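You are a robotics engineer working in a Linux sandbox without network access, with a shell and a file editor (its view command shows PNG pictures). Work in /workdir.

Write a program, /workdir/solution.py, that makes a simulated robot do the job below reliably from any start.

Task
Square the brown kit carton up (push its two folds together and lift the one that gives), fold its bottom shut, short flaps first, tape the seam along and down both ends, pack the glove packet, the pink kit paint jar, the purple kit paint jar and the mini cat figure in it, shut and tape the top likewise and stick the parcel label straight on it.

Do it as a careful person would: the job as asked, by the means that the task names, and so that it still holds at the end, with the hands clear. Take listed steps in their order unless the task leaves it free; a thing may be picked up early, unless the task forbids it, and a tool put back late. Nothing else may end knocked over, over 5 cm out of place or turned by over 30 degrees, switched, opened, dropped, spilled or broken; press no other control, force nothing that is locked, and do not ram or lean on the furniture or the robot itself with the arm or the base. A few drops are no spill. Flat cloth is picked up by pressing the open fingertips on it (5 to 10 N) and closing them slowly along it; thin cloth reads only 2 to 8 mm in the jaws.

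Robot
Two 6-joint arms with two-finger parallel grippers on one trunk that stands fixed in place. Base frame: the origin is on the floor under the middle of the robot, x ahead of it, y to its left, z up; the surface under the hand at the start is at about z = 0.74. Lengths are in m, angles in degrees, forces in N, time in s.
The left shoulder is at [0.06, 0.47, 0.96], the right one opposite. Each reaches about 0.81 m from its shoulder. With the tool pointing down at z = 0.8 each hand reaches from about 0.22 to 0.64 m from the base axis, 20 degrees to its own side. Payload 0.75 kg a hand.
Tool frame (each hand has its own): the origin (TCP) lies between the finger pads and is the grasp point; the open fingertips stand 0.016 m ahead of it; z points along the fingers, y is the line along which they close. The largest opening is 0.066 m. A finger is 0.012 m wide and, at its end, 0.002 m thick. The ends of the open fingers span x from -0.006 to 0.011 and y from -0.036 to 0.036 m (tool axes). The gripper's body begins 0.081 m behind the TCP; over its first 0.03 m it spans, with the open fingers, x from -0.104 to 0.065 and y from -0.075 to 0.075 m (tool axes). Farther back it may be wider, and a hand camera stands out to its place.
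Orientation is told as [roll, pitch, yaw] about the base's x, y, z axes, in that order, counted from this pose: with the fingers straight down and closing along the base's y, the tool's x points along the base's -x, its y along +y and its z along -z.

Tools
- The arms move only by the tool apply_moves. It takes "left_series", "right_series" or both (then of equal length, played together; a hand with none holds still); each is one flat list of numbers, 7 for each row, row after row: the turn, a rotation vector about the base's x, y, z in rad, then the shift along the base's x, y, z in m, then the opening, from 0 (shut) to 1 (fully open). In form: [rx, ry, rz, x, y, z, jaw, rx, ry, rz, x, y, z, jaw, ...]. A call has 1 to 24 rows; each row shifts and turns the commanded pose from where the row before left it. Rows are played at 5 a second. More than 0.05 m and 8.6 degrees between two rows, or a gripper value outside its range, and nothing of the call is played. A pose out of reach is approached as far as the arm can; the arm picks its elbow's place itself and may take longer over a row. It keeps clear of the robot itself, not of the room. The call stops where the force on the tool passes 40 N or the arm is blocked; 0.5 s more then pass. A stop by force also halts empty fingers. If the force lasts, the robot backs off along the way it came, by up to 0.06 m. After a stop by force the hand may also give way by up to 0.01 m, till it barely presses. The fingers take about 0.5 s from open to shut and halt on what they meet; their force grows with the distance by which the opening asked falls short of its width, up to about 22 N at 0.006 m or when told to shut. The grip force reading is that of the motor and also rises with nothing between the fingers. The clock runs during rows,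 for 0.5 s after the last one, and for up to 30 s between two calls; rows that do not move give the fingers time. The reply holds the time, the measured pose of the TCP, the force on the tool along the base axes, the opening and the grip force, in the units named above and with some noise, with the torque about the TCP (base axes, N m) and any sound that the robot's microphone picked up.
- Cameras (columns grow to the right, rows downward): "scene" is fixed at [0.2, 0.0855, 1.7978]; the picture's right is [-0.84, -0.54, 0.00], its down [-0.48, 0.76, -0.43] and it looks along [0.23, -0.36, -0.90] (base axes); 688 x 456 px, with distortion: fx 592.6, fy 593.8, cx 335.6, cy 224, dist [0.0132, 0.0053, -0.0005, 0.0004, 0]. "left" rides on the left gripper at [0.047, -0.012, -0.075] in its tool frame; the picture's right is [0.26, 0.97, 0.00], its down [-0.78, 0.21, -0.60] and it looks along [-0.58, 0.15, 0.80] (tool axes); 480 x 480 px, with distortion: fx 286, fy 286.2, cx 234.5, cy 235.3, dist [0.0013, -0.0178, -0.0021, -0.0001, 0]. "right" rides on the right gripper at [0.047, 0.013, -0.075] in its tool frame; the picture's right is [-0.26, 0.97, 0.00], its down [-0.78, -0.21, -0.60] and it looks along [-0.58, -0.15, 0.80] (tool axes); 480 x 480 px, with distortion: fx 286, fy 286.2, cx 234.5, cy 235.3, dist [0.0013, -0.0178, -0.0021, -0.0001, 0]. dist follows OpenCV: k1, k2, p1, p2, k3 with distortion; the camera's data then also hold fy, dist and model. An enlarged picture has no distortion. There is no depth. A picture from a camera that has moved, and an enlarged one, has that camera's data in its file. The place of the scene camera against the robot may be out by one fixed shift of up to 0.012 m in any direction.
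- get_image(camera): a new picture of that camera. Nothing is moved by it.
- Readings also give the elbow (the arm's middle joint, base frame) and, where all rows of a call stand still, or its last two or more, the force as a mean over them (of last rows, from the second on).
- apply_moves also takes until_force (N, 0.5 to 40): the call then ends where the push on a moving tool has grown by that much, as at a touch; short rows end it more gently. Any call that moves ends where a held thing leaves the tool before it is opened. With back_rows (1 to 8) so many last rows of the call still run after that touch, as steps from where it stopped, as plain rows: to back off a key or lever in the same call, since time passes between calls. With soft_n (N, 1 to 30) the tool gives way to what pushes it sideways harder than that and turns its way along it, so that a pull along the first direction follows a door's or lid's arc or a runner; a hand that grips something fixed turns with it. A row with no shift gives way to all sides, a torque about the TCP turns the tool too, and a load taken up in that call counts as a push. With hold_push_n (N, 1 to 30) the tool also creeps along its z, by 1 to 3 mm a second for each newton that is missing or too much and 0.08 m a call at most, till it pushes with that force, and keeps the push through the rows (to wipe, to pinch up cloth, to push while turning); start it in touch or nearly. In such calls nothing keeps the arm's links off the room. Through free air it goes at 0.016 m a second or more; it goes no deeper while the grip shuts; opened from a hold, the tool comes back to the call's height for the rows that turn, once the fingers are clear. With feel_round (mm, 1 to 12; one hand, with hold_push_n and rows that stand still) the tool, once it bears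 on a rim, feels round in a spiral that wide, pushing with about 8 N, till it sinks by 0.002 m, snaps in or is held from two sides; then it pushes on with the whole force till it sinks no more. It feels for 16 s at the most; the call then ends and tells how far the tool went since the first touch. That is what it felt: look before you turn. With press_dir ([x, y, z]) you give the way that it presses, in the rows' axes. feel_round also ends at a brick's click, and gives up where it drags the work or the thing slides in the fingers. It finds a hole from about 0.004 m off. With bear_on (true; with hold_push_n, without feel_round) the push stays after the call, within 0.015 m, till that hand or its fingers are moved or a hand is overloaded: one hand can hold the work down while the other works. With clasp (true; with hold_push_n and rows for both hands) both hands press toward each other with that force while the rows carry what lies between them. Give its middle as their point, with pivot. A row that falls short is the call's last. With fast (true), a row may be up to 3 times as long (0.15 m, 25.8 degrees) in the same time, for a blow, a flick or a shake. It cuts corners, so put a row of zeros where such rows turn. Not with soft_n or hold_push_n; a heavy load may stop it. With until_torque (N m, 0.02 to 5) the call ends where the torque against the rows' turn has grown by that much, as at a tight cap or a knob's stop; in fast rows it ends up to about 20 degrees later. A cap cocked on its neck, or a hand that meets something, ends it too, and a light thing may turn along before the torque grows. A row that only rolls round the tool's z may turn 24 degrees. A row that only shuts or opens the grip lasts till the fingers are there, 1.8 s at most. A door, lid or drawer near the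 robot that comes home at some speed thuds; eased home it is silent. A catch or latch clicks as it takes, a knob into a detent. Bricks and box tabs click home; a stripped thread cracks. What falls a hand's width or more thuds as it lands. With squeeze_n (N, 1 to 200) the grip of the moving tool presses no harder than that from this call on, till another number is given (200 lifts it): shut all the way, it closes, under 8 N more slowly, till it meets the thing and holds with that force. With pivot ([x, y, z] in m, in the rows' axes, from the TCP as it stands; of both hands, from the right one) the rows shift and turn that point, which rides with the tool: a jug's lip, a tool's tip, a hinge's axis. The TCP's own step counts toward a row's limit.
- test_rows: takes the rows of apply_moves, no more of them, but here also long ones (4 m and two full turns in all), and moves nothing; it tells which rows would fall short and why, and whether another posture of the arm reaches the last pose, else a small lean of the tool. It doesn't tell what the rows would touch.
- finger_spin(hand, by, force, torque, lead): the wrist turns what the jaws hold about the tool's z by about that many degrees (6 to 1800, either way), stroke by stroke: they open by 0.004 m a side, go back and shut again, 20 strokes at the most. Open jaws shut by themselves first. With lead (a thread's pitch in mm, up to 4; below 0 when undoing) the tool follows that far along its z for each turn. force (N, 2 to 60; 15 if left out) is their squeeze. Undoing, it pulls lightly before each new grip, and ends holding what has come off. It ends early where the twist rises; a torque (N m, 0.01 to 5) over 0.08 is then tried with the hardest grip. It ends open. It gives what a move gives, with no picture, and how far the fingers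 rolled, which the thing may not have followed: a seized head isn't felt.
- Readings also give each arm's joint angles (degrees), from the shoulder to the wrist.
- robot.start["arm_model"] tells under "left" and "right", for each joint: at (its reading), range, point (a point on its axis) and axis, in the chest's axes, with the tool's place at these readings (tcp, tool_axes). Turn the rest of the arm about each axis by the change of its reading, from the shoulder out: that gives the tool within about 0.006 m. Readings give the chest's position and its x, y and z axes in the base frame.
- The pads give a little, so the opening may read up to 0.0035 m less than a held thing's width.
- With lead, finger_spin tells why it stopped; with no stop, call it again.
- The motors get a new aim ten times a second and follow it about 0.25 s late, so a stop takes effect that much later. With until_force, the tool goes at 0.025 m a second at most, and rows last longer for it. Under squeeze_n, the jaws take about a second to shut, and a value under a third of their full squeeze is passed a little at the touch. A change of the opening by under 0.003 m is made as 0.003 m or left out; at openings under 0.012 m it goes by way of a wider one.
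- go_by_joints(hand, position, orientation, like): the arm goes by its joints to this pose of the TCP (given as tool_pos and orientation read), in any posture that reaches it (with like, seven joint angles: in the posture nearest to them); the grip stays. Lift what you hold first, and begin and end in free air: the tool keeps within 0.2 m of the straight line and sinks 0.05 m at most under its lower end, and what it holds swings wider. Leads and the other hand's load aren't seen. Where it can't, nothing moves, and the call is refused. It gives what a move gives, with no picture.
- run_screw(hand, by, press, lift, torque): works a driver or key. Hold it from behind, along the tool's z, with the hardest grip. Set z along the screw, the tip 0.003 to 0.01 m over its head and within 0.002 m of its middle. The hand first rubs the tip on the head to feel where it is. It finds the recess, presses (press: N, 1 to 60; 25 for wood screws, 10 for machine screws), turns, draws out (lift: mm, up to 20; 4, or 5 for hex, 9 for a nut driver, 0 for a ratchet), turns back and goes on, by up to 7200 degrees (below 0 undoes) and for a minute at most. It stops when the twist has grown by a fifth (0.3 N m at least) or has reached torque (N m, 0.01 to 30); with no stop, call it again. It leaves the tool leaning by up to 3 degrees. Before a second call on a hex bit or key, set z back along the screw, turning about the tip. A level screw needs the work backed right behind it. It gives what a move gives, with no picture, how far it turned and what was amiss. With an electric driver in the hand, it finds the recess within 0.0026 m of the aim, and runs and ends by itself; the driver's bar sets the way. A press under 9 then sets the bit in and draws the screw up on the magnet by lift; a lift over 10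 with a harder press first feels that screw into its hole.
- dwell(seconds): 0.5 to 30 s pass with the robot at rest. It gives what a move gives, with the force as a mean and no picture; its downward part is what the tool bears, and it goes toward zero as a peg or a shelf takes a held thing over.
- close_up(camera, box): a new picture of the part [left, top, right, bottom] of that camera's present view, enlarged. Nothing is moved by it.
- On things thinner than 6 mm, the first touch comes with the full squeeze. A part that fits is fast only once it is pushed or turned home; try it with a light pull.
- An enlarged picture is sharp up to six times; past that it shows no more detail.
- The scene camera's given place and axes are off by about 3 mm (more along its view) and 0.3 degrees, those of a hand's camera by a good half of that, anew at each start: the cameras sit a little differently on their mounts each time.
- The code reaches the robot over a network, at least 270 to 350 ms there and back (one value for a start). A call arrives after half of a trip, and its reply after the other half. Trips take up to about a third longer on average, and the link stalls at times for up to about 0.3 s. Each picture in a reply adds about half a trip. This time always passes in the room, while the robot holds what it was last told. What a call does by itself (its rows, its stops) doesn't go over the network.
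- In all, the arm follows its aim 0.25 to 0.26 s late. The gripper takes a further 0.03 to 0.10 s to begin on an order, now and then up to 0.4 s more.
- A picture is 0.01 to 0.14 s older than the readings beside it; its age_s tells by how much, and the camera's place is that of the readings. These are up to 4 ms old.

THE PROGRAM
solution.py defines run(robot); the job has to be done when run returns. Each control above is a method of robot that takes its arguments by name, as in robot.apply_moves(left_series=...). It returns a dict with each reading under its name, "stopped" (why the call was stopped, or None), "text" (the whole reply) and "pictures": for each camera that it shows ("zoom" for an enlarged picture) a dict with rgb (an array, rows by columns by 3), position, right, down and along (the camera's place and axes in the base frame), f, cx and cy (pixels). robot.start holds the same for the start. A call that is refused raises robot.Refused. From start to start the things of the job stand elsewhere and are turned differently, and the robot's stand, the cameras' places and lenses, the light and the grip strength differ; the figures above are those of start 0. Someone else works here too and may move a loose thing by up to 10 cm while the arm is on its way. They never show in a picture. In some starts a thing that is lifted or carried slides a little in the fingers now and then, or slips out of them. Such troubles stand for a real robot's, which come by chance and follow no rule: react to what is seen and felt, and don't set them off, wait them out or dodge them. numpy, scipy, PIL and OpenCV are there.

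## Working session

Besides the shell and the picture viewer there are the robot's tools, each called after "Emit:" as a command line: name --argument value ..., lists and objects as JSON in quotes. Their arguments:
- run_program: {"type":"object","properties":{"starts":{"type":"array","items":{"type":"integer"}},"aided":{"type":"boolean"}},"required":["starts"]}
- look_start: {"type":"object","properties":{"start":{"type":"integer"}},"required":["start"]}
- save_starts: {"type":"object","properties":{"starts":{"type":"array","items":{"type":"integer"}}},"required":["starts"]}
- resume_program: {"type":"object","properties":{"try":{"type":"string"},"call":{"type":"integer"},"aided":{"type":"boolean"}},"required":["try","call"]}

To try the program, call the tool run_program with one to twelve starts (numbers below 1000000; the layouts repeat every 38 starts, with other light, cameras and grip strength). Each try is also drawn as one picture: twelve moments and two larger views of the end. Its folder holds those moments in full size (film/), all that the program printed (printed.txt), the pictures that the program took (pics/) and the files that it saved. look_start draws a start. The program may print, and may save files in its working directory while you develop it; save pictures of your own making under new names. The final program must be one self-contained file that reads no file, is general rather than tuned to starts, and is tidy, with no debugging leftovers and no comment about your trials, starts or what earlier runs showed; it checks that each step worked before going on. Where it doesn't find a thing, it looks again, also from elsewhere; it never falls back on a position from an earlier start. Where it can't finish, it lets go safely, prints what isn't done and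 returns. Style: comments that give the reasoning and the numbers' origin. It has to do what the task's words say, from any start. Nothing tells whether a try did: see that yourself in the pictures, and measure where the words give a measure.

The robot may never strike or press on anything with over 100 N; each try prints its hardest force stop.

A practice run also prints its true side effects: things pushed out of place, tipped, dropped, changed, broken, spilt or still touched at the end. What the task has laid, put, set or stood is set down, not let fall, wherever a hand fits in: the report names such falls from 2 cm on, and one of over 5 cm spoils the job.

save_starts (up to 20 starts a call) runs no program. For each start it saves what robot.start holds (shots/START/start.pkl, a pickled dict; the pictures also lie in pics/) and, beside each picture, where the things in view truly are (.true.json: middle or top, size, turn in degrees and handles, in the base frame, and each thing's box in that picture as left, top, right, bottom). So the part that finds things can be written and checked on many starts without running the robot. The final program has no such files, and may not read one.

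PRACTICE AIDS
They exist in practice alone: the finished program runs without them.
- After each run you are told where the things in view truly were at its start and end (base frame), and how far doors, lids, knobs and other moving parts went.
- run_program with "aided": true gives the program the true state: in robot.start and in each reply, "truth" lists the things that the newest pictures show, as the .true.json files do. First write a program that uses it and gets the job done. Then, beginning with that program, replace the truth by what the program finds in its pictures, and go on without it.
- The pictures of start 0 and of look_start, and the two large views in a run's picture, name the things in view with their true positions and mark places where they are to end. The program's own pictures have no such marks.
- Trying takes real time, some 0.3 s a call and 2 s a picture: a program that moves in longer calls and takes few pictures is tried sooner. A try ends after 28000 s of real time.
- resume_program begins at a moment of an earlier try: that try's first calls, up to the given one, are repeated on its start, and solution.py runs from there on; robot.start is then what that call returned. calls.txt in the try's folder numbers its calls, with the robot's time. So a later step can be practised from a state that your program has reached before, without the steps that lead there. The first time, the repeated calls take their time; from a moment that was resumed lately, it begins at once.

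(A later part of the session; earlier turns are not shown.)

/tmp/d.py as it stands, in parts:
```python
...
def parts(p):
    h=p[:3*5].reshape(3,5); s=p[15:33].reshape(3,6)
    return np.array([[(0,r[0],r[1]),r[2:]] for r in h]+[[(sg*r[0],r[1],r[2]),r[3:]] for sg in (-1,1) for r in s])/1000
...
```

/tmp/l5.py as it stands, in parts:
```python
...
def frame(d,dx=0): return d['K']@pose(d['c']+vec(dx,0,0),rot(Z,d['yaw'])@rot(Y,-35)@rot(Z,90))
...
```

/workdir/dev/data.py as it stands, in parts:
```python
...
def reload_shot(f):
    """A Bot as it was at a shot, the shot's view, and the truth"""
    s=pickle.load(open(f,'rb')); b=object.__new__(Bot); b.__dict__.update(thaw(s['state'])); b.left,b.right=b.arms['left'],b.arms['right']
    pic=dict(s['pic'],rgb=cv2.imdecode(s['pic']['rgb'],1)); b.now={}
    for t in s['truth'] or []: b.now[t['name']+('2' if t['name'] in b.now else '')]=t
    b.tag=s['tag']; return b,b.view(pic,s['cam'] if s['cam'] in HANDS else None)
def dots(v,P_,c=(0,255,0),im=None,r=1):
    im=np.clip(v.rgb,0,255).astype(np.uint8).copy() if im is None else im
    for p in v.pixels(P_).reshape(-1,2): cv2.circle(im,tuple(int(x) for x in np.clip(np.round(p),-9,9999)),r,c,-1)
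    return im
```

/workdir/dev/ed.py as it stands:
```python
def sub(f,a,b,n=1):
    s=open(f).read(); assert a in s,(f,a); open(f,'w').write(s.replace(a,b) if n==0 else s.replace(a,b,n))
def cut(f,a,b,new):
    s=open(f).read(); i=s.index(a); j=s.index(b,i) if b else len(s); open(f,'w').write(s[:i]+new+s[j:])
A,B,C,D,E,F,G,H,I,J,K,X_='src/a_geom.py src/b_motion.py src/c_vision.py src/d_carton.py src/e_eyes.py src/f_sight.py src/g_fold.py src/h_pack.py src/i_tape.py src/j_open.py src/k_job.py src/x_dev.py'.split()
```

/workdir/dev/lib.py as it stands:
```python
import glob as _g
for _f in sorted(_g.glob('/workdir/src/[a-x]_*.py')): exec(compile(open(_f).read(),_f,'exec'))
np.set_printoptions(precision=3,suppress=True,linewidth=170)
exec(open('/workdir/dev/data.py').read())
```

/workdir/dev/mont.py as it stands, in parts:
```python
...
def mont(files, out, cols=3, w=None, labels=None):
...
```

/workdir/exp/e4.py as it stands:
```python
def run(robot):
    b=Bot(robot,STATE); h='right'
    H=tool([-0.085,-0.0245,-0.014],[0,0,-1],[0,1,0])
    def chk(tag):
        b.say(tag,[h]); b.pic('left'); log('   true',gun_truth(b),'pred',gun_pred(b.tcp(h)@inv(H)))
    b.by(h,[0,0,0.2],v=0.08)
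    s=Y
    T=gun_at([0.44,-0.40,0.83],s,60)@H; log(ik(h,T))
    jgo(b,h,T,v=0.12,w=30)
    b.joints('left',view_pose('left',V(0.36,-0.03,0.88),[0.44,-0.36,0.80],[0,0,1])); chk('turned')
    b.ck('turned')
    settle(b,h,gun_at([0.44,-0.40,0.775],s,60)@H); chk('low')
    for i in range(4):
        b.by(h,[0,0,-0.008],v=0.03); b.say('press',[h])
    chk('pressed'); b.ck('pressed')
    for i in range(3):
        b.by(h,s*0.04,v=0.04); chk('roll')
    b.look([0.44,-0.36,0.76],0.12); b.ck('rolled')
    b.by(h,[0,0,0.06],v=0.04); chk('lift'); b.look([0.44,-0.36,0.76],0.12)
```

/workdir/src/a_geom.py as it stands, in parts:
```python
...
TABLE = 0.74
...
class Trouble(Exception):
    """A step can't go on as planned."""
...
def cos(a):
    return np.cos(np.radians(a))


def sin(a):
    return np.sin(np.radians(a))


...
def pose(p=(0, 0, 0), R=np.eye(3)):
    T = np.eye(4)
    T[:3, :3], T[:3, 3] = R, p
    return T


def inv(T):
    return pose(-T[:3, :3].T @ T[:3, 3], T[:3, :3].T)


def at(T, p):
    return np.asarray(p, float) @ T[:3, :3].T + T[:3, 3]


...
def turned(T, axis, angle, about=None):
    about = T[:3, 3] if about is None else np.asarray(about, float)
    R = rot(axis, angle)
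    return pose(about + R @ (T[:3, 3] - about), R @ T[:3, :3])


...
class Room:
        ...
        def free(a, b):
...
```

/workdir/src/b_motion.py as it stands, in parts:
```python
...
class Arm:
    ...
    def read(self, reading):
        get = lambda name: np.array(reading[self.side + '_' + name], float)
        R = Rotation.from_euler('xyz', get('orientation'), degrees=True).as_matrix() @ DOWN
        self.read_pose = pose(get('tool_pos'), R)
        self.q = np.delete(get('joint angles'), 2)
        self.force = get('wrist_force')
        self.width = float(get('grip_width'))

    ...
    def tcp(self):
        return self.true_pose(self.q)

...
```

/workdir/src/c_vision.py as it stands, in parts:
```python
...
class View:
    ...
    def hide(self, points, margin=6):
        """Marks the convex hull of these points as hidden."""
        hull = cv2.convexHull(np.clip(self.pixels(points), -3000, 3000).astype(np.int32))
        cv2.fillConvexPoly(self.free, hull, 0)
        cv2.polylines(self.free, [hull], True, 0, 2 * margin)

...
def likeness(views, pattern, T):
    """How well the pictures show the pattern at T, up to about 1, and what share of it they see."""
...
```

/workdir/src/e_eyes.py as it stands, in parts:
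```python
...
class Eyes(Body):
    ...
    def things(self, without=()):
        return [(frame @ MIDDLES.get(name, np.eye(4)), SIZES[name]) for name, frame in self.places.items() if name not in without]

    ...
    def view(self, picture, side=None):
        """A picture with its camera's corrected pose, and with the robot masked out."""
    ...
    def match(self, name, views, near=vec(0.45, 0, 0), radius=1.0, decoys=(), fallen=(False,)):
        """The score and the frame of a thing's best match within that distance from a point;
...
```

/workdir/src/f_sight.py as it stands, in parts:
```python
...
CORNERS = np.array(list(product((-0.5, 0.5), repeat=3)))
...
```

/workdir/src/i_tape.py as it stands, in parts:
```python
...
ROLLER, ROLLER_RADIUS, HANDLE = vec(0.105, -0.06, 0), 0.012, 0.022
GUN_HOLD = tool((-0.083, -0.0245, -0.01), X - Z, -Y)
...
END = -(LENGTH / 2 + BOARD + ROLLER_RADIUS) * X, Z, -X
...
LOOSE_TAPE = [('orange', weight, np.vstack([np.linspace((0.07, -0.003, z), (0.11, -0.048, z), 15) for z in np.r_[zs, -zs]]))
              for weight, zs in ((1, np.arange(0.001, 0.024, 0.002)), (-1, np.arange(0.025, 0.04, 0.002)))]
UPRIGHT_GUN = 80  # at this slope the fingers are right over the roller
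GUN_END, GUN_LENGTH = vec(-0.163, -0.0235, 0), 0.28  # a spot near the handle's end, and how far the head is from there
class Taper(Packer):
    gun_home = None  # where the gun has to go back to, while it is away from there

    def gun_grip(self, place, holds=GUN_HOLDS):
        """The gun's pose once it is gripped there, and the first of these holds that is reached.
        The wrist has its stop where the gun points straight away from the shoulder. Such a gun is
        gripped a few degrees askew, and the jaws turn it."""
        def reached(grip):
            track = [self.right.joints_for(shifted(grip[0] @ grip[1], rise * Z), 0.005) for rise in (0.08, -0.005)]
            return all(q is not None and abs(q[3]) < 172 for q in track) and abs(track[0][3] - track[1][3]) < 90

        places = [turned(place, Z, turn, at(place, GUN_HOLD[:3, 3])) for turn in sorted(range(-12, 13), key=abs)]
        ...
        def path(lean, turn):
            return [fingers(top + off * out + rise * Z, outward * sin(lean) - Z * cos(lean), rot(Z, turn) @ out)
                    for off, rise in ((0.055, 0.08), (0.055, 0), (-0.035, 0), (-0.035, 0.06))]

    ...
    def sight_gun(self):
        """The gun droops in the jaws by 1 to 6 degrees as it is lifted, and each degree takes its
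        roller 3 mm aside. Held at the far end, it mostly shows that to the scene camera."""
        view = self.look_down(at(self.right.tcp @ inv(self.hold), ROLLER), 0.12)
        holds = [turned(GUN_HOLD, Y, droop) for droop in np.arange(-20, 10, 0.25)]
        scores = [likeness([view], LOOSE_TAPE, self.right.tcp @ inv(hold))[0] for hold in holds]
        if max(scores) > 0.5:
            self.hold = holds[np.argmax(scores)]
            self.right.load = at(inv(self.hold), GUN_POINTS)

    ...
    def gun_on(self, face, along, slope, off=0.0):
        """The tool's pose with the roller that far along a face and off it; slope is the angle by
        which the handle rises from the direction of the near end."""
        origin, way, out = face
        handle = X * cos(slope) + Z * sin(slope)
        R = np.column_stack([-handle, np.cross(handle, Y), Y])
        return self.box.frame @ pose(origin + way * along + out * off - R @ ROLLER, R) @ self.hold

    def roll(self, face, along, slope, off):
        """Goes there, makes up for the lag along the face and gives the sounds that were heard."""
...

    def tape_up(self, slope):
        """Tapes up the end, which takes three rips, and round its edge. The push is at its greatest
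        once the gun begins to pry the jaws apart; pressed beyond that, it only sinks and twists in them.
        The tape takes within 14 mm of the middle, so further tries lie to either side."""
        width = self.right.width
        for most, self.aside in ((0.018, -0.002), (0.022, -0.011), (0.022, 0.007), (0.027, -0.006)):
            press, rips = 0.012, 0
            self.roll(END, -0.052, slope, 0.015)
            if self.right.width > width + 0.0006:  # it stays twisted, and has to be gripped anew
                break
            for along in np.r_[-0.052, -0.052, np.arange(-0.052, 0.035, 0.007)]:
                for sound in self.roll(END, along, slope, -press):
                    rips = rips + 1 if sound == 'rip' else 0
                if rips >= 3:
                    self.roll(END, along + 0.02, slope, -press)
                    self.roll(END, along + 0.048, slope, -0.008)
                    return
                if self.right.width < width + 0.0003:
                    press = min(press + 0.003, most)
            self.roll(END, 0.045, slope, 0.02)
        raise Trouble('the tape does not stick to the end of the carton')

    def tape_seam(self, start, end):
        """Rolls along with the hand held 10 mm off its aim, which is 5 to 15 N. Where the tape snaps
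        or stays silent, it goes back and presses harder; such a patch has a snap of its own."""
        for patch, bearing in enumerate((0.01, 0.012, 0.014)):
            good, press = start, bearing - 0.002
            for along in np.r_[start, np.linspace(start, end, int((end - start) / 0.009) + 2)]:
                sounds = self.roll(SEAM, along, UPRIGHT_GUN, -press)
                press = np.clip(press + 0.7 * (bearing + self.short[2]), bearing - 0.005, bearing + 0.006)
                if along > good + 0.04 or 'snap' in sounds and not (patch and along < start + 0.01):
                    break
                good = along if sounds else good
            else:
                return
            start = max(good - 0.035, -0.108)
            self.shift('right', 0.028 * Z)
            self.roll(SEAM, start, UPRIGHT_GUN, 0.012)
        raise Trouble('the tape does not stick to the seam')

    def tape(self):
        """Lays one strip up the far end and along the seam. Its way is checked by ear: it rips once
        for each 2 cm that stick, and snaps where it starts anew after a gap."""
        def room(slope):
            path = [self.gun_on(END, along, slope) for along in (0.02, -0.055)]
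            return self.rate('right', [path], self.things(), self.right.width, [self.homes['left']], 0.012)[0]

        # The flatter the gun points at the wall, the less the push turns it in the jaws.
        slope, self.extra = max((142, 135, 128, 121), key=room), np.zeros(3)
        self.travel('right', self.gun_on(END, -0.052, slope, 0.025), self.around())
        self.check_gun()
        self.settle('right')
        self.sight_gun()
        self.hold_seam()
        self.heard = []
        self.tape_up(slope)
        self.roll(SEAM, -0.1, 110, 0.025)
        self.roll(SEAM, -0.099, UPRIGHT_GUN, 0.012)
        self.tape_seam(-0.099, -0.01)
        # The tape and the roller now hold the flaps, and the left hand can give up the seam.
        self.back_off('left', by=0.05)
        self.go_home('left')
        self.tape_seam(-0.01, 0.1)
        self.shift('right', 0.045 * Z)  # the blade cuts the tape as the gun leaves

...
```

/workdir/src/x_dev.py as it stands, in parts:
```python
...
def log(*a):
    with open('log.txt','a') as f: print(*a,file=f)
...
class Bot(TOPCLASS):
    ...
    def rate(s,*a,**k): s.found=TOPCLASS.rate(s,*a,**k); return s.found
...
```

```bash
cd /workdir; cat > /tmp/sg.py <<'E'
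exec(open('/workdir/dev/lib.py').read())
import re as _re
rows=[]
for d in sorted(glob.glob('/workdir/runs/12[0-8]_*')):
    if not os.path.exists(d+'/log.txt'): continue
    for l in open(d+'/log.txt'):
        m=_re.match(r'(\d+) sight droop (\S+) true (\S+)',l)
        if not m: continue
        f=f'{d}/shot_{int(m[1]):04d}.pkl'
        if not os.path.exists(f): continue
        b,v=reload_shot(f)
        droops=np.arange(-20,10,0.25); holds=[turned(GUN_HOLD,Y,x) for x in droops]
        def est():
            r=np.array([likeness([v],LOOSE_TAPE,b.right.tcp@inv(h)) for h in holds]); k=r[:,0].argmax(); return -droops[k],r[k,0],r[k,1]
        a=est()
        for T,size in b.box.parts(): v.hide(at(T,CORNERS*size),2)
        c=est()
        rows.append((os.path.basename(d),int(m[1]),float(m[3]),*a,*c))
pickle.dump(rows,open('/tmp/sg.pkl','wb'))
for r in rows:
    if abs(r[3]-r[2])>2.8 or abs(r[6]-r[2])>2.8 or r[7]<0.6 or r[8]<0.6: print(r[0],r[1],*[f'{x:.2f}' for x in r[2:]])
A=np.array([r[2:] for r in rows]); print(len(A),np.std(A[:,1]-A[:,0]),np.std(A[:,4]-A[:,0]),np.mean(A[:,4]-A[:,0]))
E
OMP_NUM_THREADS=1 python3 /tmp/sg.py
```

```text
128_start234 326 3.80 19.75 0.01 1.00 20.00 0.00 0.00
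128_start234 446 3.10 7.50 0.57 1.00 20.00 0.00 0.00
128_start234 500 0.20 8.00 0.57 1.00 20.00 0.00 0.00
128_start234 554 5.40 7.75 0.57 1.00 20.00 0.00 0.00
128_start234 1067 2.60 -9.75 0.02 1.00 20.00 0.00 0.00
128_start234 1179 0.20 11.00 0.60 1.00 20.00 0.00 0.00
128_start234 1235 3.90 11.00 0.59 1.00 20.00 0.00 0.00
128_start234 1290 2.40 11.00 0.59 1.00 20.00 0.00 0.00
128_start234 1343 0.30 10.75 0.59 1.00 20.00 0.00 0.00
128_start237 348 4.00 20.00 0.00 0.00 -9.25 0.00 0.33
128_start237 408 3.50 20.00 0.00 0.00 -8.50 0.00 0.30
128_start237 464 3.70 4.00 0.32 0.02 4.00 0.42 0.02
128_start237 538 2.90 3.50 0.18 0.01 3.25 0.22 0.01
128_start247 469 3.60 1.50 0.67 1.00 1.50 0.81 0.60
27 6.646079839204532 9.847150089411754 4.475925925925925
```

```bash
cd /workdir; ls runs/122_start*/shot* 2>/dev/null | wc -l; cat > /tmp/sg2.py <<'E'
exec(open('/workdir/dev/lib.py').read())
ims=[]
for f in ['128_start234/shot_0446','128_start234/shot_0326','128_start237/shot_0348','128_start247/shot_0469','128_start244/shot_0456','128_start251/shot_0482']:
    b,v=reload_shot('/workdir/runs/'+f+'.pkl')
    for T,size in b.box.parts(): v.hide(at(T,CORNERS*size),2)
    im=np.clip(v.rgb*(0.6+0.4*v.free[...,None]),0,255).astype(np.uint8)
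    ims.append(dots(v,at(b.right.tcp@inv(turned(GUN_HOLD,Y,-3)),LOOSE_TAPE[0][2][::4]),im=im))
    print(f,v.T[:3,3])
mont(ims,3,480)
E
OMP_NUM_THREADS=1 python3 /tmp/sg2.py
```

```text
814
128_start234/shot_0446 [-0.23   0.569  1.385]
128_start234/shot_0326 [-0.23   0.569  1.385]
128_start237/shot_0348 [ 0.068 -1.081  1.622]
128_start247/shot_0469 [0.149 0.356 1.917]
128_start244/shot_0456 [0.103 0.027 1.735]
128_start251/shot_0482 [0.266 0.178 1.753]
```

View /workdir/v/a.png

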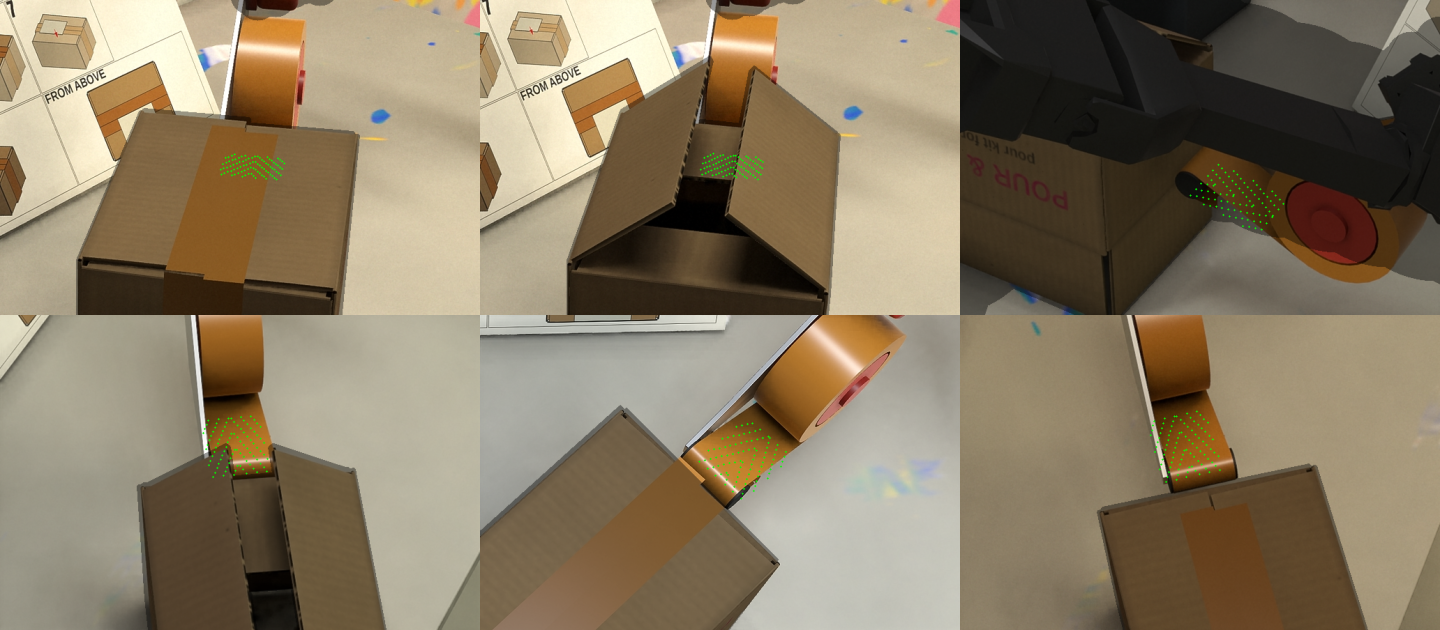

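```bash
cd /workdir; python3 - <<'E'
exec(open('dev/ed.py').read())
sub(I,"""        holds = [turned(GUN_HOLD, Y, droop) for droop in np.arange(-20, 10, 0.25)]
        scores = [likeness([view], LOOSE_TAPE, self.right.tcp @ inv(hold))[0] for hold in holds]
        if max(scores) > 0.5:
            self.hold = holds[np.argmax(scores)]
""","""        for T, size in self.box.parts():  # the strip on the carton would pass for the gun's
            view.hide(at(T, CORNERS * size), 2)
        holds = [turned(GUN_HOLD, Y, droop) for droop in np.arange(-20, 10, 0.25)]
        scores, shares = np.transpose([likeness([view], LOOSE_TAPE, self.right.tcp @ inv(hold)) for hold in holds])
        if scores.max() > 0.5 and shares[scores.argmax()] > 0.4:
            self.hold = holds[scores.argmax()]
""")
E
paste <(grep -E "^[0-9]+ F" runs/128_start237/rolls.txt | cut -c1-100 | head -100) | awk '{print}' | sed 's/in hand//; s/box.*//' | head -105; grep -E "tape>tape_up" runs/128_start237/moves.txt | awk '{print $1,$6,$7,$8}' | head -26 | tr '\n' ';'
```

```text
358 F -52 15  [-53, -5, 15]  [-1, 4, 0] [2, 0, -17] 
359 F -52 -12  [-59, -6, 1]  [0, 4, 1] [3, 4, -17] 
360 F -52 -15  [-60, -6, 0]  [-1, 4, 2] [4, 8, -17] 
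361 F -52 -15  [-60, -7, 0]  [-1, 4, 2] [3, 7, -17] 
362 F -45 -15  [-58, -6, 0]  [1, 5, 3] [5, 12, -20] 
363 F -38 -15  [-52, -4, 0]  [0, 4, 4] [4, 13, -17] 
364 F -31 -15  [-45, -8, 1]  [1, 5, 4] [4, 14, -19] 
365 F -24 -15 ['rip'] [-37, -7, -1]  [0, 4, 4] [6, 13, -18] 
366 F -17 -15 ['rip'] [-30, -9, -1]  [1, 5, 4] [5, 13, -21] 
367 F -10 -15  [-23, -5, -1]  [0, 4, 4] [6, 15, -18] 
368 F -3 -15  [-18, -8, 0]  [1, 5, 5] [5, 16, -20] 
369 F 4 -15  [-13, -8, 1]  [0, 5, 5] [6, 17, -20] 
370 F 11 -15  [-2, -5, -1]  [0, 4, 4] [5, 13, -17] 
371 F 18 -15  [8, -3, -5]  [-1, 4, 5] [5, 15, -16] 
372 F 25 -15  [13, -7, -8]  [0, 5, 4] [5, 15, -19] 
373 F 32 -15  [18, -2, -8]  [-1, 4, 5] [6, 16, -15] 
374 F 45 20  [34, -6, 27]  [0, 4, 5] [5, 15, -19] 
375 F -52 15  [-64, -16, 22]  [0, 4, 5] [5, 14, -18] 
416 F -52 15  [-54, -5, 13]  [0, 4, 0] [4, 0, -15] 
417 F -52 -12  [-63, -2, 1]  [-1, 3, 2] [6, 7, -11] 
418 F -52 -12  [-61, -3, 1]  [-1, 3, 2] [5, 8, -13] 
419 F -52 -12  [-63, -5, 1]  [0, 4, 3] [6, 10, -15] 
420 F -45 -12  [-57, -4, 0]  [0, 4, 3] [6, 9, -17] 
421 F -38 -12  [-50, -4, 0]  [1, 4, 3] [5, 10, -16] 
422 F -31 -12  [-46, -4, 1]  [-1, 3, 4] [7, 14, -13] 
423 F -24 -12  [-38, -3, 0]  [-1, 4, 4] [6, 13, -14] 
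424 F -17 -12  [-32, -3, 1]  [-1, 4, 4] [7, 15, -14] 
425 F -10 -12  [-23, -6, 0]  [1, 4, 4] [7, 13, -17] 
426 F -3 -12 ['rip'] [-17, -4, 1]  [0, 4, 4] [6, 14, -15] 
427 F 4 -12  [-9, -4, -1]  [0, 3, 4] [7, 13, -14] 
428 F 11 -12  [-2, -4, -1]  [0, 4, 4] [7, 12, -15] 
429 F 18 -12  [8, -4, -5]  [0, 4, 4] [7, 13, -15] 
430 F 25 -12  [13, -2, -7]  [-1, 3, 4] [7, 14, -13] 
431 F 32 -12  [18, -3, -8]  [-1, 4, 4] [7, 14, -15] 
432 F 45 20  [33, -5, 24]  [0, 4, 4] [6, 13, -15] 
433 F -52 15  [-64, -15, 21]  [0, 4, 4] [6, 15, -15] 
472 F -52 15  [-54, 1, 15]  [0, 3, 0] [4, 2, -11] 
473 F -52 -12  [-63, -2, 0]  [0, 3, 2] [5, 7, -11] 
474 F -52 -12  [-64, -2, 0]  [0, 3, 3] [6, 10, -12] 
475 F -52 -12  [-65, 0, 1]  [0, 3, 4] [6, 13, -10] 
476 F -45 -12  [-63, 1, 0]  [0, 3, 4] [7, 15, -12] 
477 F -38 -12  [-52, 6, 0]  [-2, 2, 4] [7, 14, -7] 
478 F -31 -12  [-46, 2, 0]  [-1, 3, 4] [7, 14, -9] 
479 F -24 -12  [-40, 2, 0]  [-1, 3, 5] [8, 16, -9] 
480 F -17 -12  [-34, -1, 0]  [0, 3, 5] [7, 15, -12] 
481 F -10 -12  [-27, 4, 0]  [-1, 2, 5] [7, 16, -9] 
482 F -3 -12  [-20, 4, 0]  [-1, 2, 5] [8, 17, -8] 
483 F 4 -12  [-12, 4, 0]  [-1, 2, 5] [7, 15, -8] 
484 F 11 -12  [-3, 2, -1]  [-1, 3, 4] [7, 13, -10] 
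485 F 18 -12  [6, 1, -3]  [-1, 3, 5] [7, 17, -10] 
486 F 25 -12  [11, 1, -6]  [0, 3, 5] [7, 16, -11] 
487 F 32 -12  [15, 1, -7]  [0, 3, 5] [7, 17, -12] 
488 F 45 20  [32, 2, 24]  [-1, 3, 5] [7, 16, -11] 
489 F -52 15  [-65, -9, 18]  [-1, 3, 4] [8, 15, -11] 
547 F -52 15  [-56, 1, 13]  [0, 3, 0] [4, 1, -11] 
548 F -52 -12  [-63, -2, 0]  [0, 3, 2] [6, 7, -11] 
549 F -52 -12  [-64, 1, 0]  [-1, 3, 3] [6, 8, -10] 
550 F -52 -12  [-64, 1, 0]  [-1, 3, 3] [7, 9, -10] 
551 F -45 -12  [-58, 1, 0]  [0, 3, 3] [7, 12, -13] 
552 F -38 -12  [-51, 1, 0]  [-1, 3, 3] [7, 11, -10] 
553 F -31 -12  [-45, 4, -1]  [-1, 2, 4] [7, 12, -8] 
554 F -24 -12  [-37, 2, -1]  [-1, 2, 4] [6, 12, -9] 
555 F -17 -12  [-30, 2, -1]  [-1, 2, 4] [7, 12, -9] 
556 F -10 -12  [-25, 0, 0]  [-1, 3, 4] [7, 14, -11] 
557 F -3 -12  [-17, 2, 0]  [0, 2, 4] [7, 14, -9] 
558 F 4 -12  [-11, 2, 0]  [-1, 3, 4] [7, 15, -10] 
559 F 11 -12  [-3, 2, 0]  [0, 2, 4] [7, 15, -9] 
560 F 18 -12  [8, 2, -6]  [-1, 2, 4] [7, 13, -9] 
561 F 25 -12 ['rip'] [14, 4, -9]  [-1, 2, 4] [7, 12, -7] 
562 F 32 -12  [17, 2, -8]  [-1, 3, 4] [7, 15, -10] 
563 F 45 20  [32, 1, 25]  [0, 3, 5] [7, 15, -12] 
564 F -52 15 ['snap'] [-64, -8, 20]  [0, 2, 4] [7, 14, -9] 
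358 R[0, 0, -2]w21.9;359 R[3, -9, 0]w22.1;360 R[3, -9, 1]w22.2;361 R[4, -9, 0]w22.2;362 R[2, -7, -1]w22.6;363 R[1, -7, -1]w22.7;364 R[2, -6, -2]w22.7;365 R[2, -6, -2]w22.7;366 R[1, -6, -2]w22.7;367 R[1, -6, -2]w22.7;368 R[2, -5, -2]w22.7;369 R[2, -6, -3]w22.7;370 R[2, -6, -3]w22.7;371 R[0, -3, -1]w22.7;372 R[0, 0, -2]w22.7;373 R[-1, 0, -2]w22.7;374 R[-2, 0, 1]w22.7;375 R[0, 0, 1]w22.7;416 R[0, 1, 1]w21.9;417 R[4, -8, 2]w22.2;418 R[4, -7, 2]w22.2;419 R[4, -7, 3]w22.2;420 R[3, -7, 1]w22.2;421 R[2, -6, 0]w22.6;422 R[2, -5, 0]w22.6;423 R[2, -5, 0]w22.6;
```

```bash
cd /workdir; cat /tmp/s1.py; cat /tmp/e4.py; sed -n 1,140p src/b_motion.py
```

```text
import sys; sys.argv=['x']; exec(open('dev/plan.py').read())
b=Dry(4); b.places={k:v for k,v in b.places.items() if k in (LEAFLET,)}
b.hold=turned(GUN_HOLD,Y,-3); b.right.load=at(inv(b.hold),GUN_POINTS)
for z in (UPSIDE_DOWN,UPRIGHT):
  for (x,y,h) in ((0.36,-0.115,125),(0.36,-0.115,117),(0.36,-0.115,133),(0.345,-0.165,125),(0.375,-0.115,125),(0.36,-0.145,125)):
    b.box=Box(standing(x,y,z,h)); out=[]
    for slope in (135,142,146,150,155,160,165):
        path=[b.gun_on(END,a,slope) for a in (0.02,-0.055)]
        r=b.rate('right',[path],b.things(),0.022,[b.homes['left']],0.03)[0]; q=b.right.joints_for(path[1]); q0=b.right.joints_for(path[0])
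        out.append(f"{slope}:{r*1e3:.0f}")
    print(round(z,2),x,y,h,*out,r3(b.right.joints_for(b.gun_on(END,-0.05,142)),0), r3(b.right.joints_for(b.gun_on(END,-0.05,152)),0) if b.right.joints_for(b.gun_on(END,-0.05,152)) is not None else None)
exec(open('/tmp/ends.py').read().split("if __name__")[0])
D=[]
for k,(d,n,first,c) in enumerate(rows):
    if not first or len(c)<8 or c[0][7] is None or c[7][7] is None: continue
    again=k+1<len(rows) and rows[k+1][0]==d and not rows[k+1][2]
    a,b=c[0],c[7]; h=np.radians(a[7][4]); lag=-(np.array(b[7][1][:2])@[np.cos(h),np.sin(h)])
    eff=-c[1][1]+15-a[3][2]
    D.append((eff,again,a[7][3][2]>880,lag,b[4][2]-a[4][2],b[4][0]-a[4][0],b[3][1]))
    if again: print(d[5:],n,'eff',eff,'bot',a[7][3][2]>880,'lag %.0f'%lag,'rot',b[4],'lat',b[3][1],''.join(f' {x[0]}{x[2][2:3]}' for x in c if x[2]))
D=np.array(D,float)
for lo,hi in ((0,14),(14,16),(16,18),(18,20),(20,22),(22,24),(24,40)):
    E=D[(D[:,0]>=lo)&(D[:,0]<hi)]
    if len(E): print(lo,hi,len(E),'again',E[:,1].sum(),'lag %.1f min %.1f'%(E[:,3].mean(),E[:,3].min()),'drz %.1f drx %.1f'%(E[:,4].mean(),E[:,5].mean()))
# ---------------------------------------------------------------- moving
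# A soft joint rests short of its command by its friction and sags under the arm's weight.
# Both are added to the command beforehand. The figures, in degrees, are fits of commanded
# against read joint angles; the sag's are per metre of lever of the elbow, wrist and TCP.

FRICTION = vec(0.2, 1.03, 0.48, 0.32, 0.26, 0.27)
SAG = np.array([[0, 0, 0], [1.66, 0.88, 1.53], [0, 1.55, -0.48], [0, 0, 3.25], [0, 0, 0.9], [0, 0, 0]])
OPENING = 0.066
HOME = {'left': tool((0.28, 0.27, 1.03), -Z, rot(Z, -30) @ Y), 'right': tool((0.28, -0.42, 1.03), -Z, Y)}


class Arm:
    def __init__(self, side, reading):
        self.side = side
        self.zero = np.zeros(6)  # true minus read joint angles
        self.base = np.eye(4)  # takes the shoulder from its nominal place to its true one
        self.bias = np.zeros(6)  # tracking error that friction and sag don't explain
        self.way = np.zeros(6)  # the way each joint last moved, -1 to 1
        self.jaw = 1.0
        self.load = np.zeros((0, 3))  # points on what the hand holds, in the tool's frame
        self.lost = False  # whether the robot's own aim is known only roughly
        self.read(reading)
        self.restart()

    def read(self, reading):
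        get = lambda name: np.array(reading[self.side + '_' + name], float)
        R = Rotation.from_euler('xyz', get('orientation'), degrees=True).as_matrix() @ DOWN
        self.read_pose = pose(get('tool_pos'), R)
        self.q = np.delete(get('joint angles'), 2)
        self.force = get('wrist_force')
        self.width = float(get('grip_width'))

    def restart(self):
        """Takes the robot's own aim to lie where the tool is."""
        self.sent, self.aim = self.read_pose, self.q

    def true_pose(self, q):
        return self.base @ fk(self.side, q + self.zero)

    @property
    def tcp(self):
        return self.true_pose(self.q)

    @property
    def goal(self):
        return self.true_pose(self.aim)

    @property
    def lag(self):
        """How far the tool is held off its goal."""
        return self.tcp[:3, 3] - self.goal[:3, 3]

    @property
    def stiffness(self):
        """In N/m, for a push from below; the shoulder gives most, at about 150 N m/rad."""
        return 150 / norm((self.goal[:3, 3] - SHOULDER[self.side])[:2]) ** 2

    def joints_for(self, T, give=1e-6):
        q = ik(self.side, inv(self.base) @ T, give)
        return None if q is None else q - self.zero

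    def sag(self, q):
        T, elbow, wrist, axes = links(self.side, q)
        pivots = np.array([SHOULDER[self.side]] * 2 + [elbow] + [wrist] * 3)
        levers = [-np.cross(axes, p - pivots)[:, 2] for p in (elbow, wrist, T[:3, 3])]
        return (SAG * np.transpose(levers)).sum(1)

    def command(self, q):
        """The pose to ask for so that the joints go on from their last aim to q."""
        self.way = np.clip(self.way + (q - self.aim) / 0.15, -1, 1)
        self.aim = q
        return fk(self.side, q + FRICTION * self.way - self.sag(q) - self.bias)


class Body:
    regaining = False

    def __init__(self, robot):
        self.robot = robot
        self.heard = []
        self.arms = {side: Arm(side, robot.start) for side in HANDS}
        self.left, self.right = self.arms['left'], self.arms['right']

    def call(self, name, **arguments):
        reply = getattr(self.robot, name)(**arguments)
        self.heard += re.findall('rip|snap|thud', ' '.join(re.findall('heard:.*', reply['text'])))
        if 'left_tool_pos' in reply:
            for arm in self.arms.values():
                arm.read(reply)
        return reply

    def play(self, tracks, jaws=None, rest=0, **options):
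        """Plays lists of joint angles, one row each, and tells whether they ran to their end."""
        for side, jaw in (jaws or {}).items():
            self.arms[side].jaw = float(np.clip(jaw / OPENING, 0, 1))
        arms = [self.arms[side] for side in HANDS if side in tracks or side in (jaws or {})]
        count = max([len(track) for track in tracks.values()] + [1])
        rows = []
        for i in range(count):
            poses = [arm.command(tracks[arm.side][i]) if arm.side in tracks else arm.sent for arm in arms]
            steps = [np.r_[turn_between(arm.sent, T), T[:3, 3] - arm.sent[:3, 3]] for arm, T in zip(arms, poses)]
            parts = int(max(max(norm(s[:3]) / 0.148, norm(s[3:]) / 0.049) for s in steps)) + 1
            rows += [[s / parts for s in steps]] * parts
            for arm, T in zip(arms, poses):
                arm.sent = T
        rows += [[np.zeros(6)] * len(arms)] * rest
        for first in range(0, len(rows), 24):
            series = {arm.side + '_series': [float(a) for row in rows[first:first + 24] for a in (*row[k], arm.jaw)]
                      for k, arm in enumerate(arms)}
            reply = self.call('apply_moves', **series, **options)
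            if reply['stopped'] or 'out of reach' in reply['text']:
                self.regain(arms, reply['stopped'] or '')
                return False
        return True

    def regain(self, moved, why):
        """A call that ends early puts the aims of both arms where the tools are, and a free tool
        then sags below that. The arm that was at rest gets its old aim back."""
        aims = {arm.side: [arm.aim] for arm in self.arms.values() if arm not in moved}
        for arm in self.arms.values():
            arm.restart()
            arm.lost = True
            if arm.side + ' hand' not in why or 'held thing' in why:
                arm.sent = arm.command(arm.q)
        if aims and not self.regaining:
            self.regaining = True
            self.play(aims)
            self.regaining = False

    def move(self, paths, speed=0.15, turn=35, **options):
        """Moves the tools in step along straight lines through the poses of their paths."""
        paths = {side: [path] if isinstance(path, np.ndarray) else path for side, path in paths.items()}
        last = {side: self.arms[side].goal for side in paths}
        tracks = {side: [self.arms[side].aim] for side in paths}
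        for poses in zip(*paths.values()):
            ends = dict(zip(paths, poses))
            seconds = max(max(norm(T[:3, 3] - last[side][:3, 3]) / speed,
                              np.degrees(norm(turn_between(last[side], T))) / turn) for side, T in ends.items())
            count = max(1, int(np.ceil(5 * seconds - 0.01)))
            for side, T in ends.items():
```

```bash
cd /workdir; cat /tmp/ends.py; cat > /tmp/e5.py <<'E'
exec(open('/tmp/ends.py').read().split("if __name__")[0])
print(len(rows)); print(rows[0][3][3])
for k,(d,n,first,c) in enumerate(rows):
    if not first: print(d[5:],n,'start of retry: w',c[0][7] and c[0][7][2],'rot',c[0][4],'lat',c[0][3][1],'| mid w',len(c)>6 and c[6][7] and c[6][7][2],len(c)>6 and c[6][4],len(c)>6 and c[6][3][1],'press',c[1][1] if len(c)>1 else None,''.join(f' {x[0]}{x[2][2:3]}' for x in c if x[2]))
E
python3 /tmp/e5.py | cut -c1-170 | tail -45
```

```text
import glob,re,sys,numpy as np
rows=[]
for d in sorted(glob.glob('runs/11[6-9]_*')+glob.glob('runs/12[0-2]_*')):
    try: L=open(d+'/rolls.txt').read().split('\n')
    except: continue
    M={}
    for l in open(d+'/moves.txt'):
        m=re.match(r'(\d+) \S*roll L(\[.*?\])w\S+ R(\[.*?\])w(\S+) (\[.*?\]) h(\S+).* sk(\S+)',l)
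        if m: M[int(m[1])]=(eval(m[2]),eval(m[3]),float(m[4]),eval(m[5]),float(m[6]),float(m[7]))
    cur=None;last=-9
    for l in L:
        m=re.match(r"(\d+) ([FS]) (-?\d+) (-?\d+) (\[[a-z', ]*\])? ?(\[.*?\]) in hand (\[.*?\]) (\[.*?\]) box (\[.*?\])",l)
        if not m: continue
        n=int(m[1]); 
        if m[2]=='F' and m[3]=='-52' and m[4]=='15':
            cur=[]; rows.append((d,n,n-last>3,cur))
        last=n
        if m[2]=='S': cur=None
        if cur is not None: cur.append((int(m[3]),int(m[4]),m[5] or '',eval(m[6]),eval(m[7]),eval(m[8]),eval(m[9]),M.get(n)))
if __name__=='__main__':
  for d,n,first,c in rows:
    if not first or len(c)<8 or c[0][7] is None or c[7][7] is None: continue
    a,b=c[0],c[7]
    print(d[5:].replace('start',''),n,'h',a[7][4],b[7][4],'sk',a[7][5],a[7][3],'lat',a[3][1],c[2][3][1],b[3][1],'rot',a[4],b[4],'box',a[6][:2],b[6][:2],'lag',b[7][1],b[7][2],'rips',sum(x[2].count('rip') for x in c))
240
(-38, -18, '', [-50, 0, 0], [0, 2, 3], [4, 11, -7], [2, 1, 0], ([0, -3, 16], [4, -8, 0], 22.3, [360, -114, 917], 125.0, 2.2))
116_start19 1043 start of retry: w 21.8 rot [-1, 3, 1] lat -2 | mid w 22.4 [-1, 3, 3] -2 press -23  -52s -45s -31r -10r
116_start22 425 start of retry: w 22.8 rot [-4, 3, 5] lat -2 | mid w 24.4 [-9, 0, 9] 13 press -23  -52s -17r
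116_start22 440 start of retry: w 23.4 rot [-9, -1, 7] lat 17 | mid w 24.8 [-13, -6, 10] 35 press -28  -52s
117_start0 973 start of retry: w 23.0 rot [-4, 1, 6] lat 8 | mid w 23.4 [-5, 1, 8] 8 press -23  -52r -38r -24s -10r 11r
117_start0 1112 start of retry: w 23.4 rot [-4, 1, 7] lat 9 | mid w 23.8 [-6, 0, 9] 11 press -23  -52r -31r -17s -10r 11r
117_start36 416 start of retry: w 22.6 rot [-6, -4, 6] lat 22 | mid w 22.9 [-9, -7, 7] 29 press -23 
117_start36 431 start of retry: w 22.9 rot [-8, -6, 7] lat 28 | mid w 23.3 [-11, -10, 8] 41 press -28 
117_start6 410 start of retry: w 23.4 rot [-7, 0, 7] lat 13 | mid w 24.1 [-8, -1, 8] 19 press -23 
117_start6 425 start of retry: w 23.8 rot [-8, -2, 7] lat 19 | mid w 24.8 [-12, -7, 10] 39 press -28 
118_start21 315 start of retry: w 23.5 rot [-6, 0, 8] lat 16 | mid w 24.4 [-8, -2, 10] 23 press -23 
118_start21 330 start of retry: w 23.7 rot [-8, -2, 8] lat 24 | mid w 25.0 [-10, -6, 11] 36 press -28 
118_start21 837 start of retry: w 23.7 rot [-2, 4, 8] lat -1 | mid w 24.6 [-7, 1, 10] 10 press -23  -52s -52r -31r -17s -3r 11r 31r
121_start14 951 start of retry: w 22.1 rot [0, 0, 2] lat 15 | mid w 22.8 [0, 0, 5] 14 press -23  -52r -45r 11s
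121_start14 966 start of retry: w 22.3 rot [1, 1, 3] lat 10 | mid w 23.3 [0, 1, 6] 11 press -28  -52s -52r 45s
121_start14 1031 start of retry: w 22.8 rot [-2, 1, 4] lat 12 | mid w 23.0 [-3, 1, 6] 15 press -23  -52s -52r 45s
121_start14 1046 start of retry: w 22.8 rot [-2, 0, 5] lat 14 | mid w 23.5 [-4, 0, 7] 18 press -28 
122_start147 526 start of retry: w 23.0 rot [-7, -4, 6] lat 15 | mid w 23.5 [-9, -7, 8] 26 press -22 
122_start147 540 start of retry: w 23.0 rot [-9, -7, 6] lat 45 | mid w 23.2 [-10, -9, 7] 52 press -22 
122_start147 554 start of retry: w 23.0 rot [-9, -9, 6] lat 37 | mid w 23.5 [-10, -12, 8] 49 press -27 
122_start150 443 start of retry: w 22.2 rot [0, 3, 2] lat -12 | mid w 23.8 [-7, 0, 8] 2 press -22  -52s -24r -10r 11r
122_start150 812 start of retry: w 22.1 rot [-1, 4, 2] lat -12 | mid w 23.8 [-1, 3, 8] -8 press -22  -52s -38r -24s -10r 11r
```

```bash
cd /workdir; python3 /tmp/e4.py | tail -8; OMP_NUM_THREADS=1 python3 /tmp/s1.py | cut -c1-150; grep -n "def rate" -A28 src/b_motion.py
```

```text
122_start150 798 eff 20 bot False lag 5 rot [-2, 2, 6] lat 4  -52r -38r -24s 11r
0 14 3 again 1.0 lag 7.3 min 5.8 drz 2.0 drx 0.0
14 16 20 again 0.0 lag 8.3 min 5.0 drz 3.5 drx -0.3
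16 18 36 again 1.0 lag 8.4 min 4.4 drz 3.1 drx 0.0
18 20 49 again 3.0 lag 8.6 min 4.5 drz 4.1 drx -0.6
20 22 60 again 2.0 lag 8.6 min 4.3 drz 4.7 drx -0.7
22 24 40 again 5.0 lag 8.4 min 5.0 drz 5.8 drx -1.4
24 40 11 again 1.0 lag 8.8 min 6.7 drz 5.9 drx -0.8
0.92 0.36 -0.115 125 135:30 142:30 146:30 150:30 155:30 160:30 165:30 [-7, 26, 96, 69, 71, -54] [-10, 34, 93, 74, 77, -55]
0.92 0.36 -0.115 117 135:30 142:30 146:30 150:30 155:30 160:30 165:30 [-10, 17, 110, 74, 65, -59] [-13, 26, 108, 78, 72, -61]
0.92 0.36 -0.115 133 135:30 142:30 146:30 150:30 155:30 160:30 165:30 [-4, 35, 80, 66, 77, -49] [-6, 43, 76, 71, 83, -48]
0.92 0.345 -0.165 125 135:30 142:30 146:30 150:30 155:30 160:30 165:30 [-14, 25, 98, 66, 76, -57] [-16, 34, 94, 70, 82, -57]
0.92 0.375 -0.115 125 135:30 142:30 146:30 150:30 155:30 160:30 165:30 [-7, 28, 92, 69, 71, -52] [-9, 36, 89, 74, 77, -53]
0.92 0.36 -0.145 125 135:30 142:30 146:30 150:30 155:30 160:30 165:30 [-11, 26, 95, 68, 74, -55] [-13, 35, 91, 72, 80, -55]
0.85 0.36 -0.115 125 135:28 142:14 146:6 150:-3 155:-13 160:-24 165:-34 [-7, 34, 99, 73, 67, -65] [-10, 43, 93, 76, 75, -64]
0.85 0.36 -0.115 117 135:28 142:14 146:6 150:-3 155:-13 160:-24 165:-34 [-10, 26, 113, 79, 62, -71] [-13, 36, 108, 82, 71, -72]
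0.85 0.36 -0.115 133 135:28 142:14 146:6 150:-3 155:-13 160:-24 165:-34 [-4, 42, 83, 68, 73, -58] [-6, 51, 76, 72, 80, -55]
0.85 0.345 -0.165 125 135:28 142:14 146:6 150:-3 155:-13 160:-24 165:-34 [-14, 33, 100, 69, 72, -67] [-16, 43, 94, 72, 79, -65]
0.85 0.375 -0.115 125 135:28 142:14 146:6 150:-3 155:-13 160:-24 165:-34 [-7, 36, 94, 72, 68, -63] [-9, 45, 89, 76, 75, -61]
0.85 0.36 -0.145 125 135:28 142:14 146:6 150:-3 155:-13 160:-24 165:-34 [-11, 34, 97, 71, 70, -65] [-13, 44, 91, 74, 78, -63]
183:    def rate(self, side, paths, boxes, width=0.0, beside=None, enough=0.03):
184-        """The room and reach left by the best of these paths, each a list of poses, and its index.
185-        The arm must also be able to aim 35 mm below the last pose, as it does to press."""
186-        arm, room = self.arms[side], self.room(side, boxes, width, beside)
187-        ranked = []
188-        for index, path in enumerate(paths):
189-            track = [arm.joints_for(T) for T in path + [shifted(path[-1], -0.035 * Z)]]
190-            if all(q is not None for q in track) and np.abs(np.diff(track, axis=0)).max() < 90:
191-                del track[-1]
192-                reach = min(slack(side, q + arm.zero) for q in track)
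193-                # Among paths with equal room, those that are easily reached come first.
194-                bonus = 0.1 * min(reach, 0.06) - 2e-5 * np.abs(track[0] - arm.aim).sum()
195-                ranked.append((min(reach, enough), bonus, index, track))
196-        best, choice = -1, (-1, None)
197-        for score, bonus, index, track in sorted(ranked, key=lambda r: -r[0] - r[1]):
198-            for q in track[::-1]:
199-                if score + bonus > best:
200-                    score = min(score, room.clearance(q))
201-            if score + bonus > best:
202-                best, choice = score + bonus, (score, index)
203-        return choice
204-
205-    def best(self, side, make, options, boxes, width=0.0, beside=None, steps=()):
206-        """The option for which make gives the path with the most room. Where that is under 15 mm,
207-        the option's numbers are then varied by these steps for as long as it helps."""
208-        room, way = -1, None
209-        for _ in range(8):
210-            options = list(options)
211-            more, index = self.rate(side, [make(*option) for option in options], boxes, width, beside)
```

```bash
cd /workdir; python3 - <<'E'
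exec(open('dev/ed.py').read())
sub(I,"""UPRIGHT_GUN = 80 ""","""# How far the hand is held off its aim against an end, at about 0.5 N to the millimetre, and how far
# aside it aims. The tape needs 3 N and takes within 14 mm of the middle, so further tries lie to either side.
END_TRIES = (0.01, -0.002), (0.012, -0.011), (0.012, 0.007), (0.014, -0.006)
UPRIGHT_GUN = 80 """)
sub(I,"""    gun_home = None  # where the gun has to go back to, while it is away from there
""","""    gun_home = None  # where the gun has to go back to, while it is away from there
    misses = 0  # how often the tape has failed to take on this end
""")
sub(I,"""        handle = X * cos(slope) + Z * sin(slope)
        R = np.column_stack([-handle, np.cross(handle, Y), Y])
        return self.box.frame @ pose(origin + way * along + out * off - R @ ROLLER, R) @ self.hold
""","""        axle = origin + way * along + out * off
        # Low on a wall the gun has to be steeper: that keeps its roll 1 cm off the table.
        slope = min(slope, 120 + (at(self.box.frame, axle)[2] - TABLE) / 0.0021)
        handle = X * cos(slope) + Z * sin(slope)
        R = np.column_stack([-handle, np.cross(handle, Y), Y])
        return self.box.frame @ pose(axle - R @ ROLLER, R) @ self.hold
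""")
cut(I,"    def tape_up(self, slope):","    def tape_seam",'''    def tape_up(self, slope):
        """Tapes up the end, which takes three rips, and round its edge."""
        width = self.right.width
        for _ in END_TRIES:
            bearing, self.aside = END_TRIES[self.misses % len(END_TRIES)]
            press, rips = bearing + 0.002, 0
            self.roll(END, -0.052, slope, 0.015)
            if self.right.width > width + 0.0006:  # the gun has twisted in the jaws, and has to be gripped anew
                break
            for along in np.r_[-0.052, -0.052, np.arange(-0.052, 0.035, 0.007)]:
                for sound in self.roll(END, along, slope, -press):
                    rips = rips + 1 if sound == 'rip' else 0
                if rips >= 3:
                    self.roll(END, along + 0.02, slope, -press)
                    self.roll(END, along + 0.048, min(slope, 140), -0.008)
                    self.misses = 0
                    return
                press = np.clip(press + 0.7 * (bearing - self.short @ self.box.frame[:3, 0]), bearing - 0.003, bearing + 0.009)
            self.roll(END, 0.045, slope, 0.02)
            self.misses += 1
        raise Trouble('the tape does not stick to the end of the carton')

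''')
sub(I,"""for along in (0.02, -0.055)]
            return self.rate('right', [path], self.things(), self.right.width, [self.homes['left']], 0.012)[0]""","""for along in (0.02, -0.03, -0.055)]
            return self.rate('right', [path], self.things(), self.right.width, [self.homes['left']], 0.008)[0]""")
sub(I,"max((142, 135, 128, 121), key=room)","max((155, 149, 142, 135, 128, 121), key=room)")
E
cut -c1-200 runs/128_start220/log.txt | head -30; grep -n "" runs/128_start246/log.txt | sed -n '20,60p' | cut -c1-200
```

```text
flat [471, -190, 740] h-104.1 a2.0 gauge [0, 0, 0] 0.0 edges 0.228 0.368 labe[1, 3, 0] tape? pink[1, 2] purp[1, 2] glov[1, 0, 0] cat [1, 2, 1]
41 ROOM (0.19, 0)
119 AGAIN cat figure [310, -4, 778] [1, -1, 0]
119 check cat  None [1, -1, 0]
119 carry left cat  False [532, 282, 778] lean 0
154 AGAIN label feeder [474, 9, 815] [0, 3, 0]
154 check labe None [0, 3, 0]
173 AGAIN label feeder [474, 9, 815] [0, 3, 0]
173 check labe None [0, 3, 0]
192 AGAIN label feeder [474, 9, 815] [0, 3, 0]
192 check labe None [0, 3, 0]
211 AGAIN label feeder [474, 9, 815] [0, 3, 0]
211 check labe None [0, 3, 0]
TROUBLE make_room Trouble('the label feeder cannot be pushed aside') make_room>push_feeder>push_feeder 
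20:457 sight droop 5.5 true 4.3
21:508 tape  F -38,-24,-3 S -99,-90,-72,-54,-37,-19,7,24,41,58,75,92 | lat,rot [-1, -1] [7, 3]
22:523 tape_end [356,-114] h123.3 sk2.6 n94 f91 l90 r90 n~101 f~97
23:540 swivel [361,-145] h162.3 sk2.6 n93 f91 l90 r90 n~101 f~97 moved[-19,-25],-16
24:555 swivel [381,-122] h177.2 sk2.6 n93 f91 l90 r90 n~101 f~97
25:573 flip [404,-122] h176.1 sk-2.6 n0 f-0 l0 r-1 moved[12,0],-1
26:592 fill [399,-122] h177.6 sk-2.5 n0 f-0 l-60 r-59
27:607 place_box [317,-36] h90.7 sk-2.5 n-1 f1 l-60 r-59
28:630 check pink None [1, -1]
29:630 carry left pink False [365, -27, 768] lean 8
30:677 AGAIN cat figure [451, 389, 778] [0, -4, -6]
31:677 check cat  None [0, -4, -6]
32:677 carry left cat  False [318, -33, 781] lean 8
33:695 in box [('glove', [-44, -15, -85], -90, 0), ('kit p', [10, -48, -76], 25, 0), ('kit p', [10, 51, -76], 84, 0), ('mini ', [8, 3, -63], 5, 0)]
34:711 place_box [359,-115] h125.4 sk-2.5 n0 f1 l-60 r-59 l~-71
35:715 RETRY Trying again, as the left hand does not hold the flap. step>pinch>check_pinch
36:719 shut_top [342,-128] h126.1 sk-2.5 n0 f1 l-74? r-59 moved[-18,-13],1
37:724 RETRY Trying again, as the left hand does not hold the flap. step>pinch>check_pinch
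38:729 shut_top [341,-128] h126.2 sk-2.5 n0 f1 l-87? r-59
39:729 RETRY Trying again, as the left hand has no room. step>pinch>prefer>best>best
40:730 shut_top [341,-128] h126.2 sk-2.5 n0 f1 l-87? r-59
41:TROUBLE shut_top Trouble('a short top flap does not stay shut') shut_top>insist 
```

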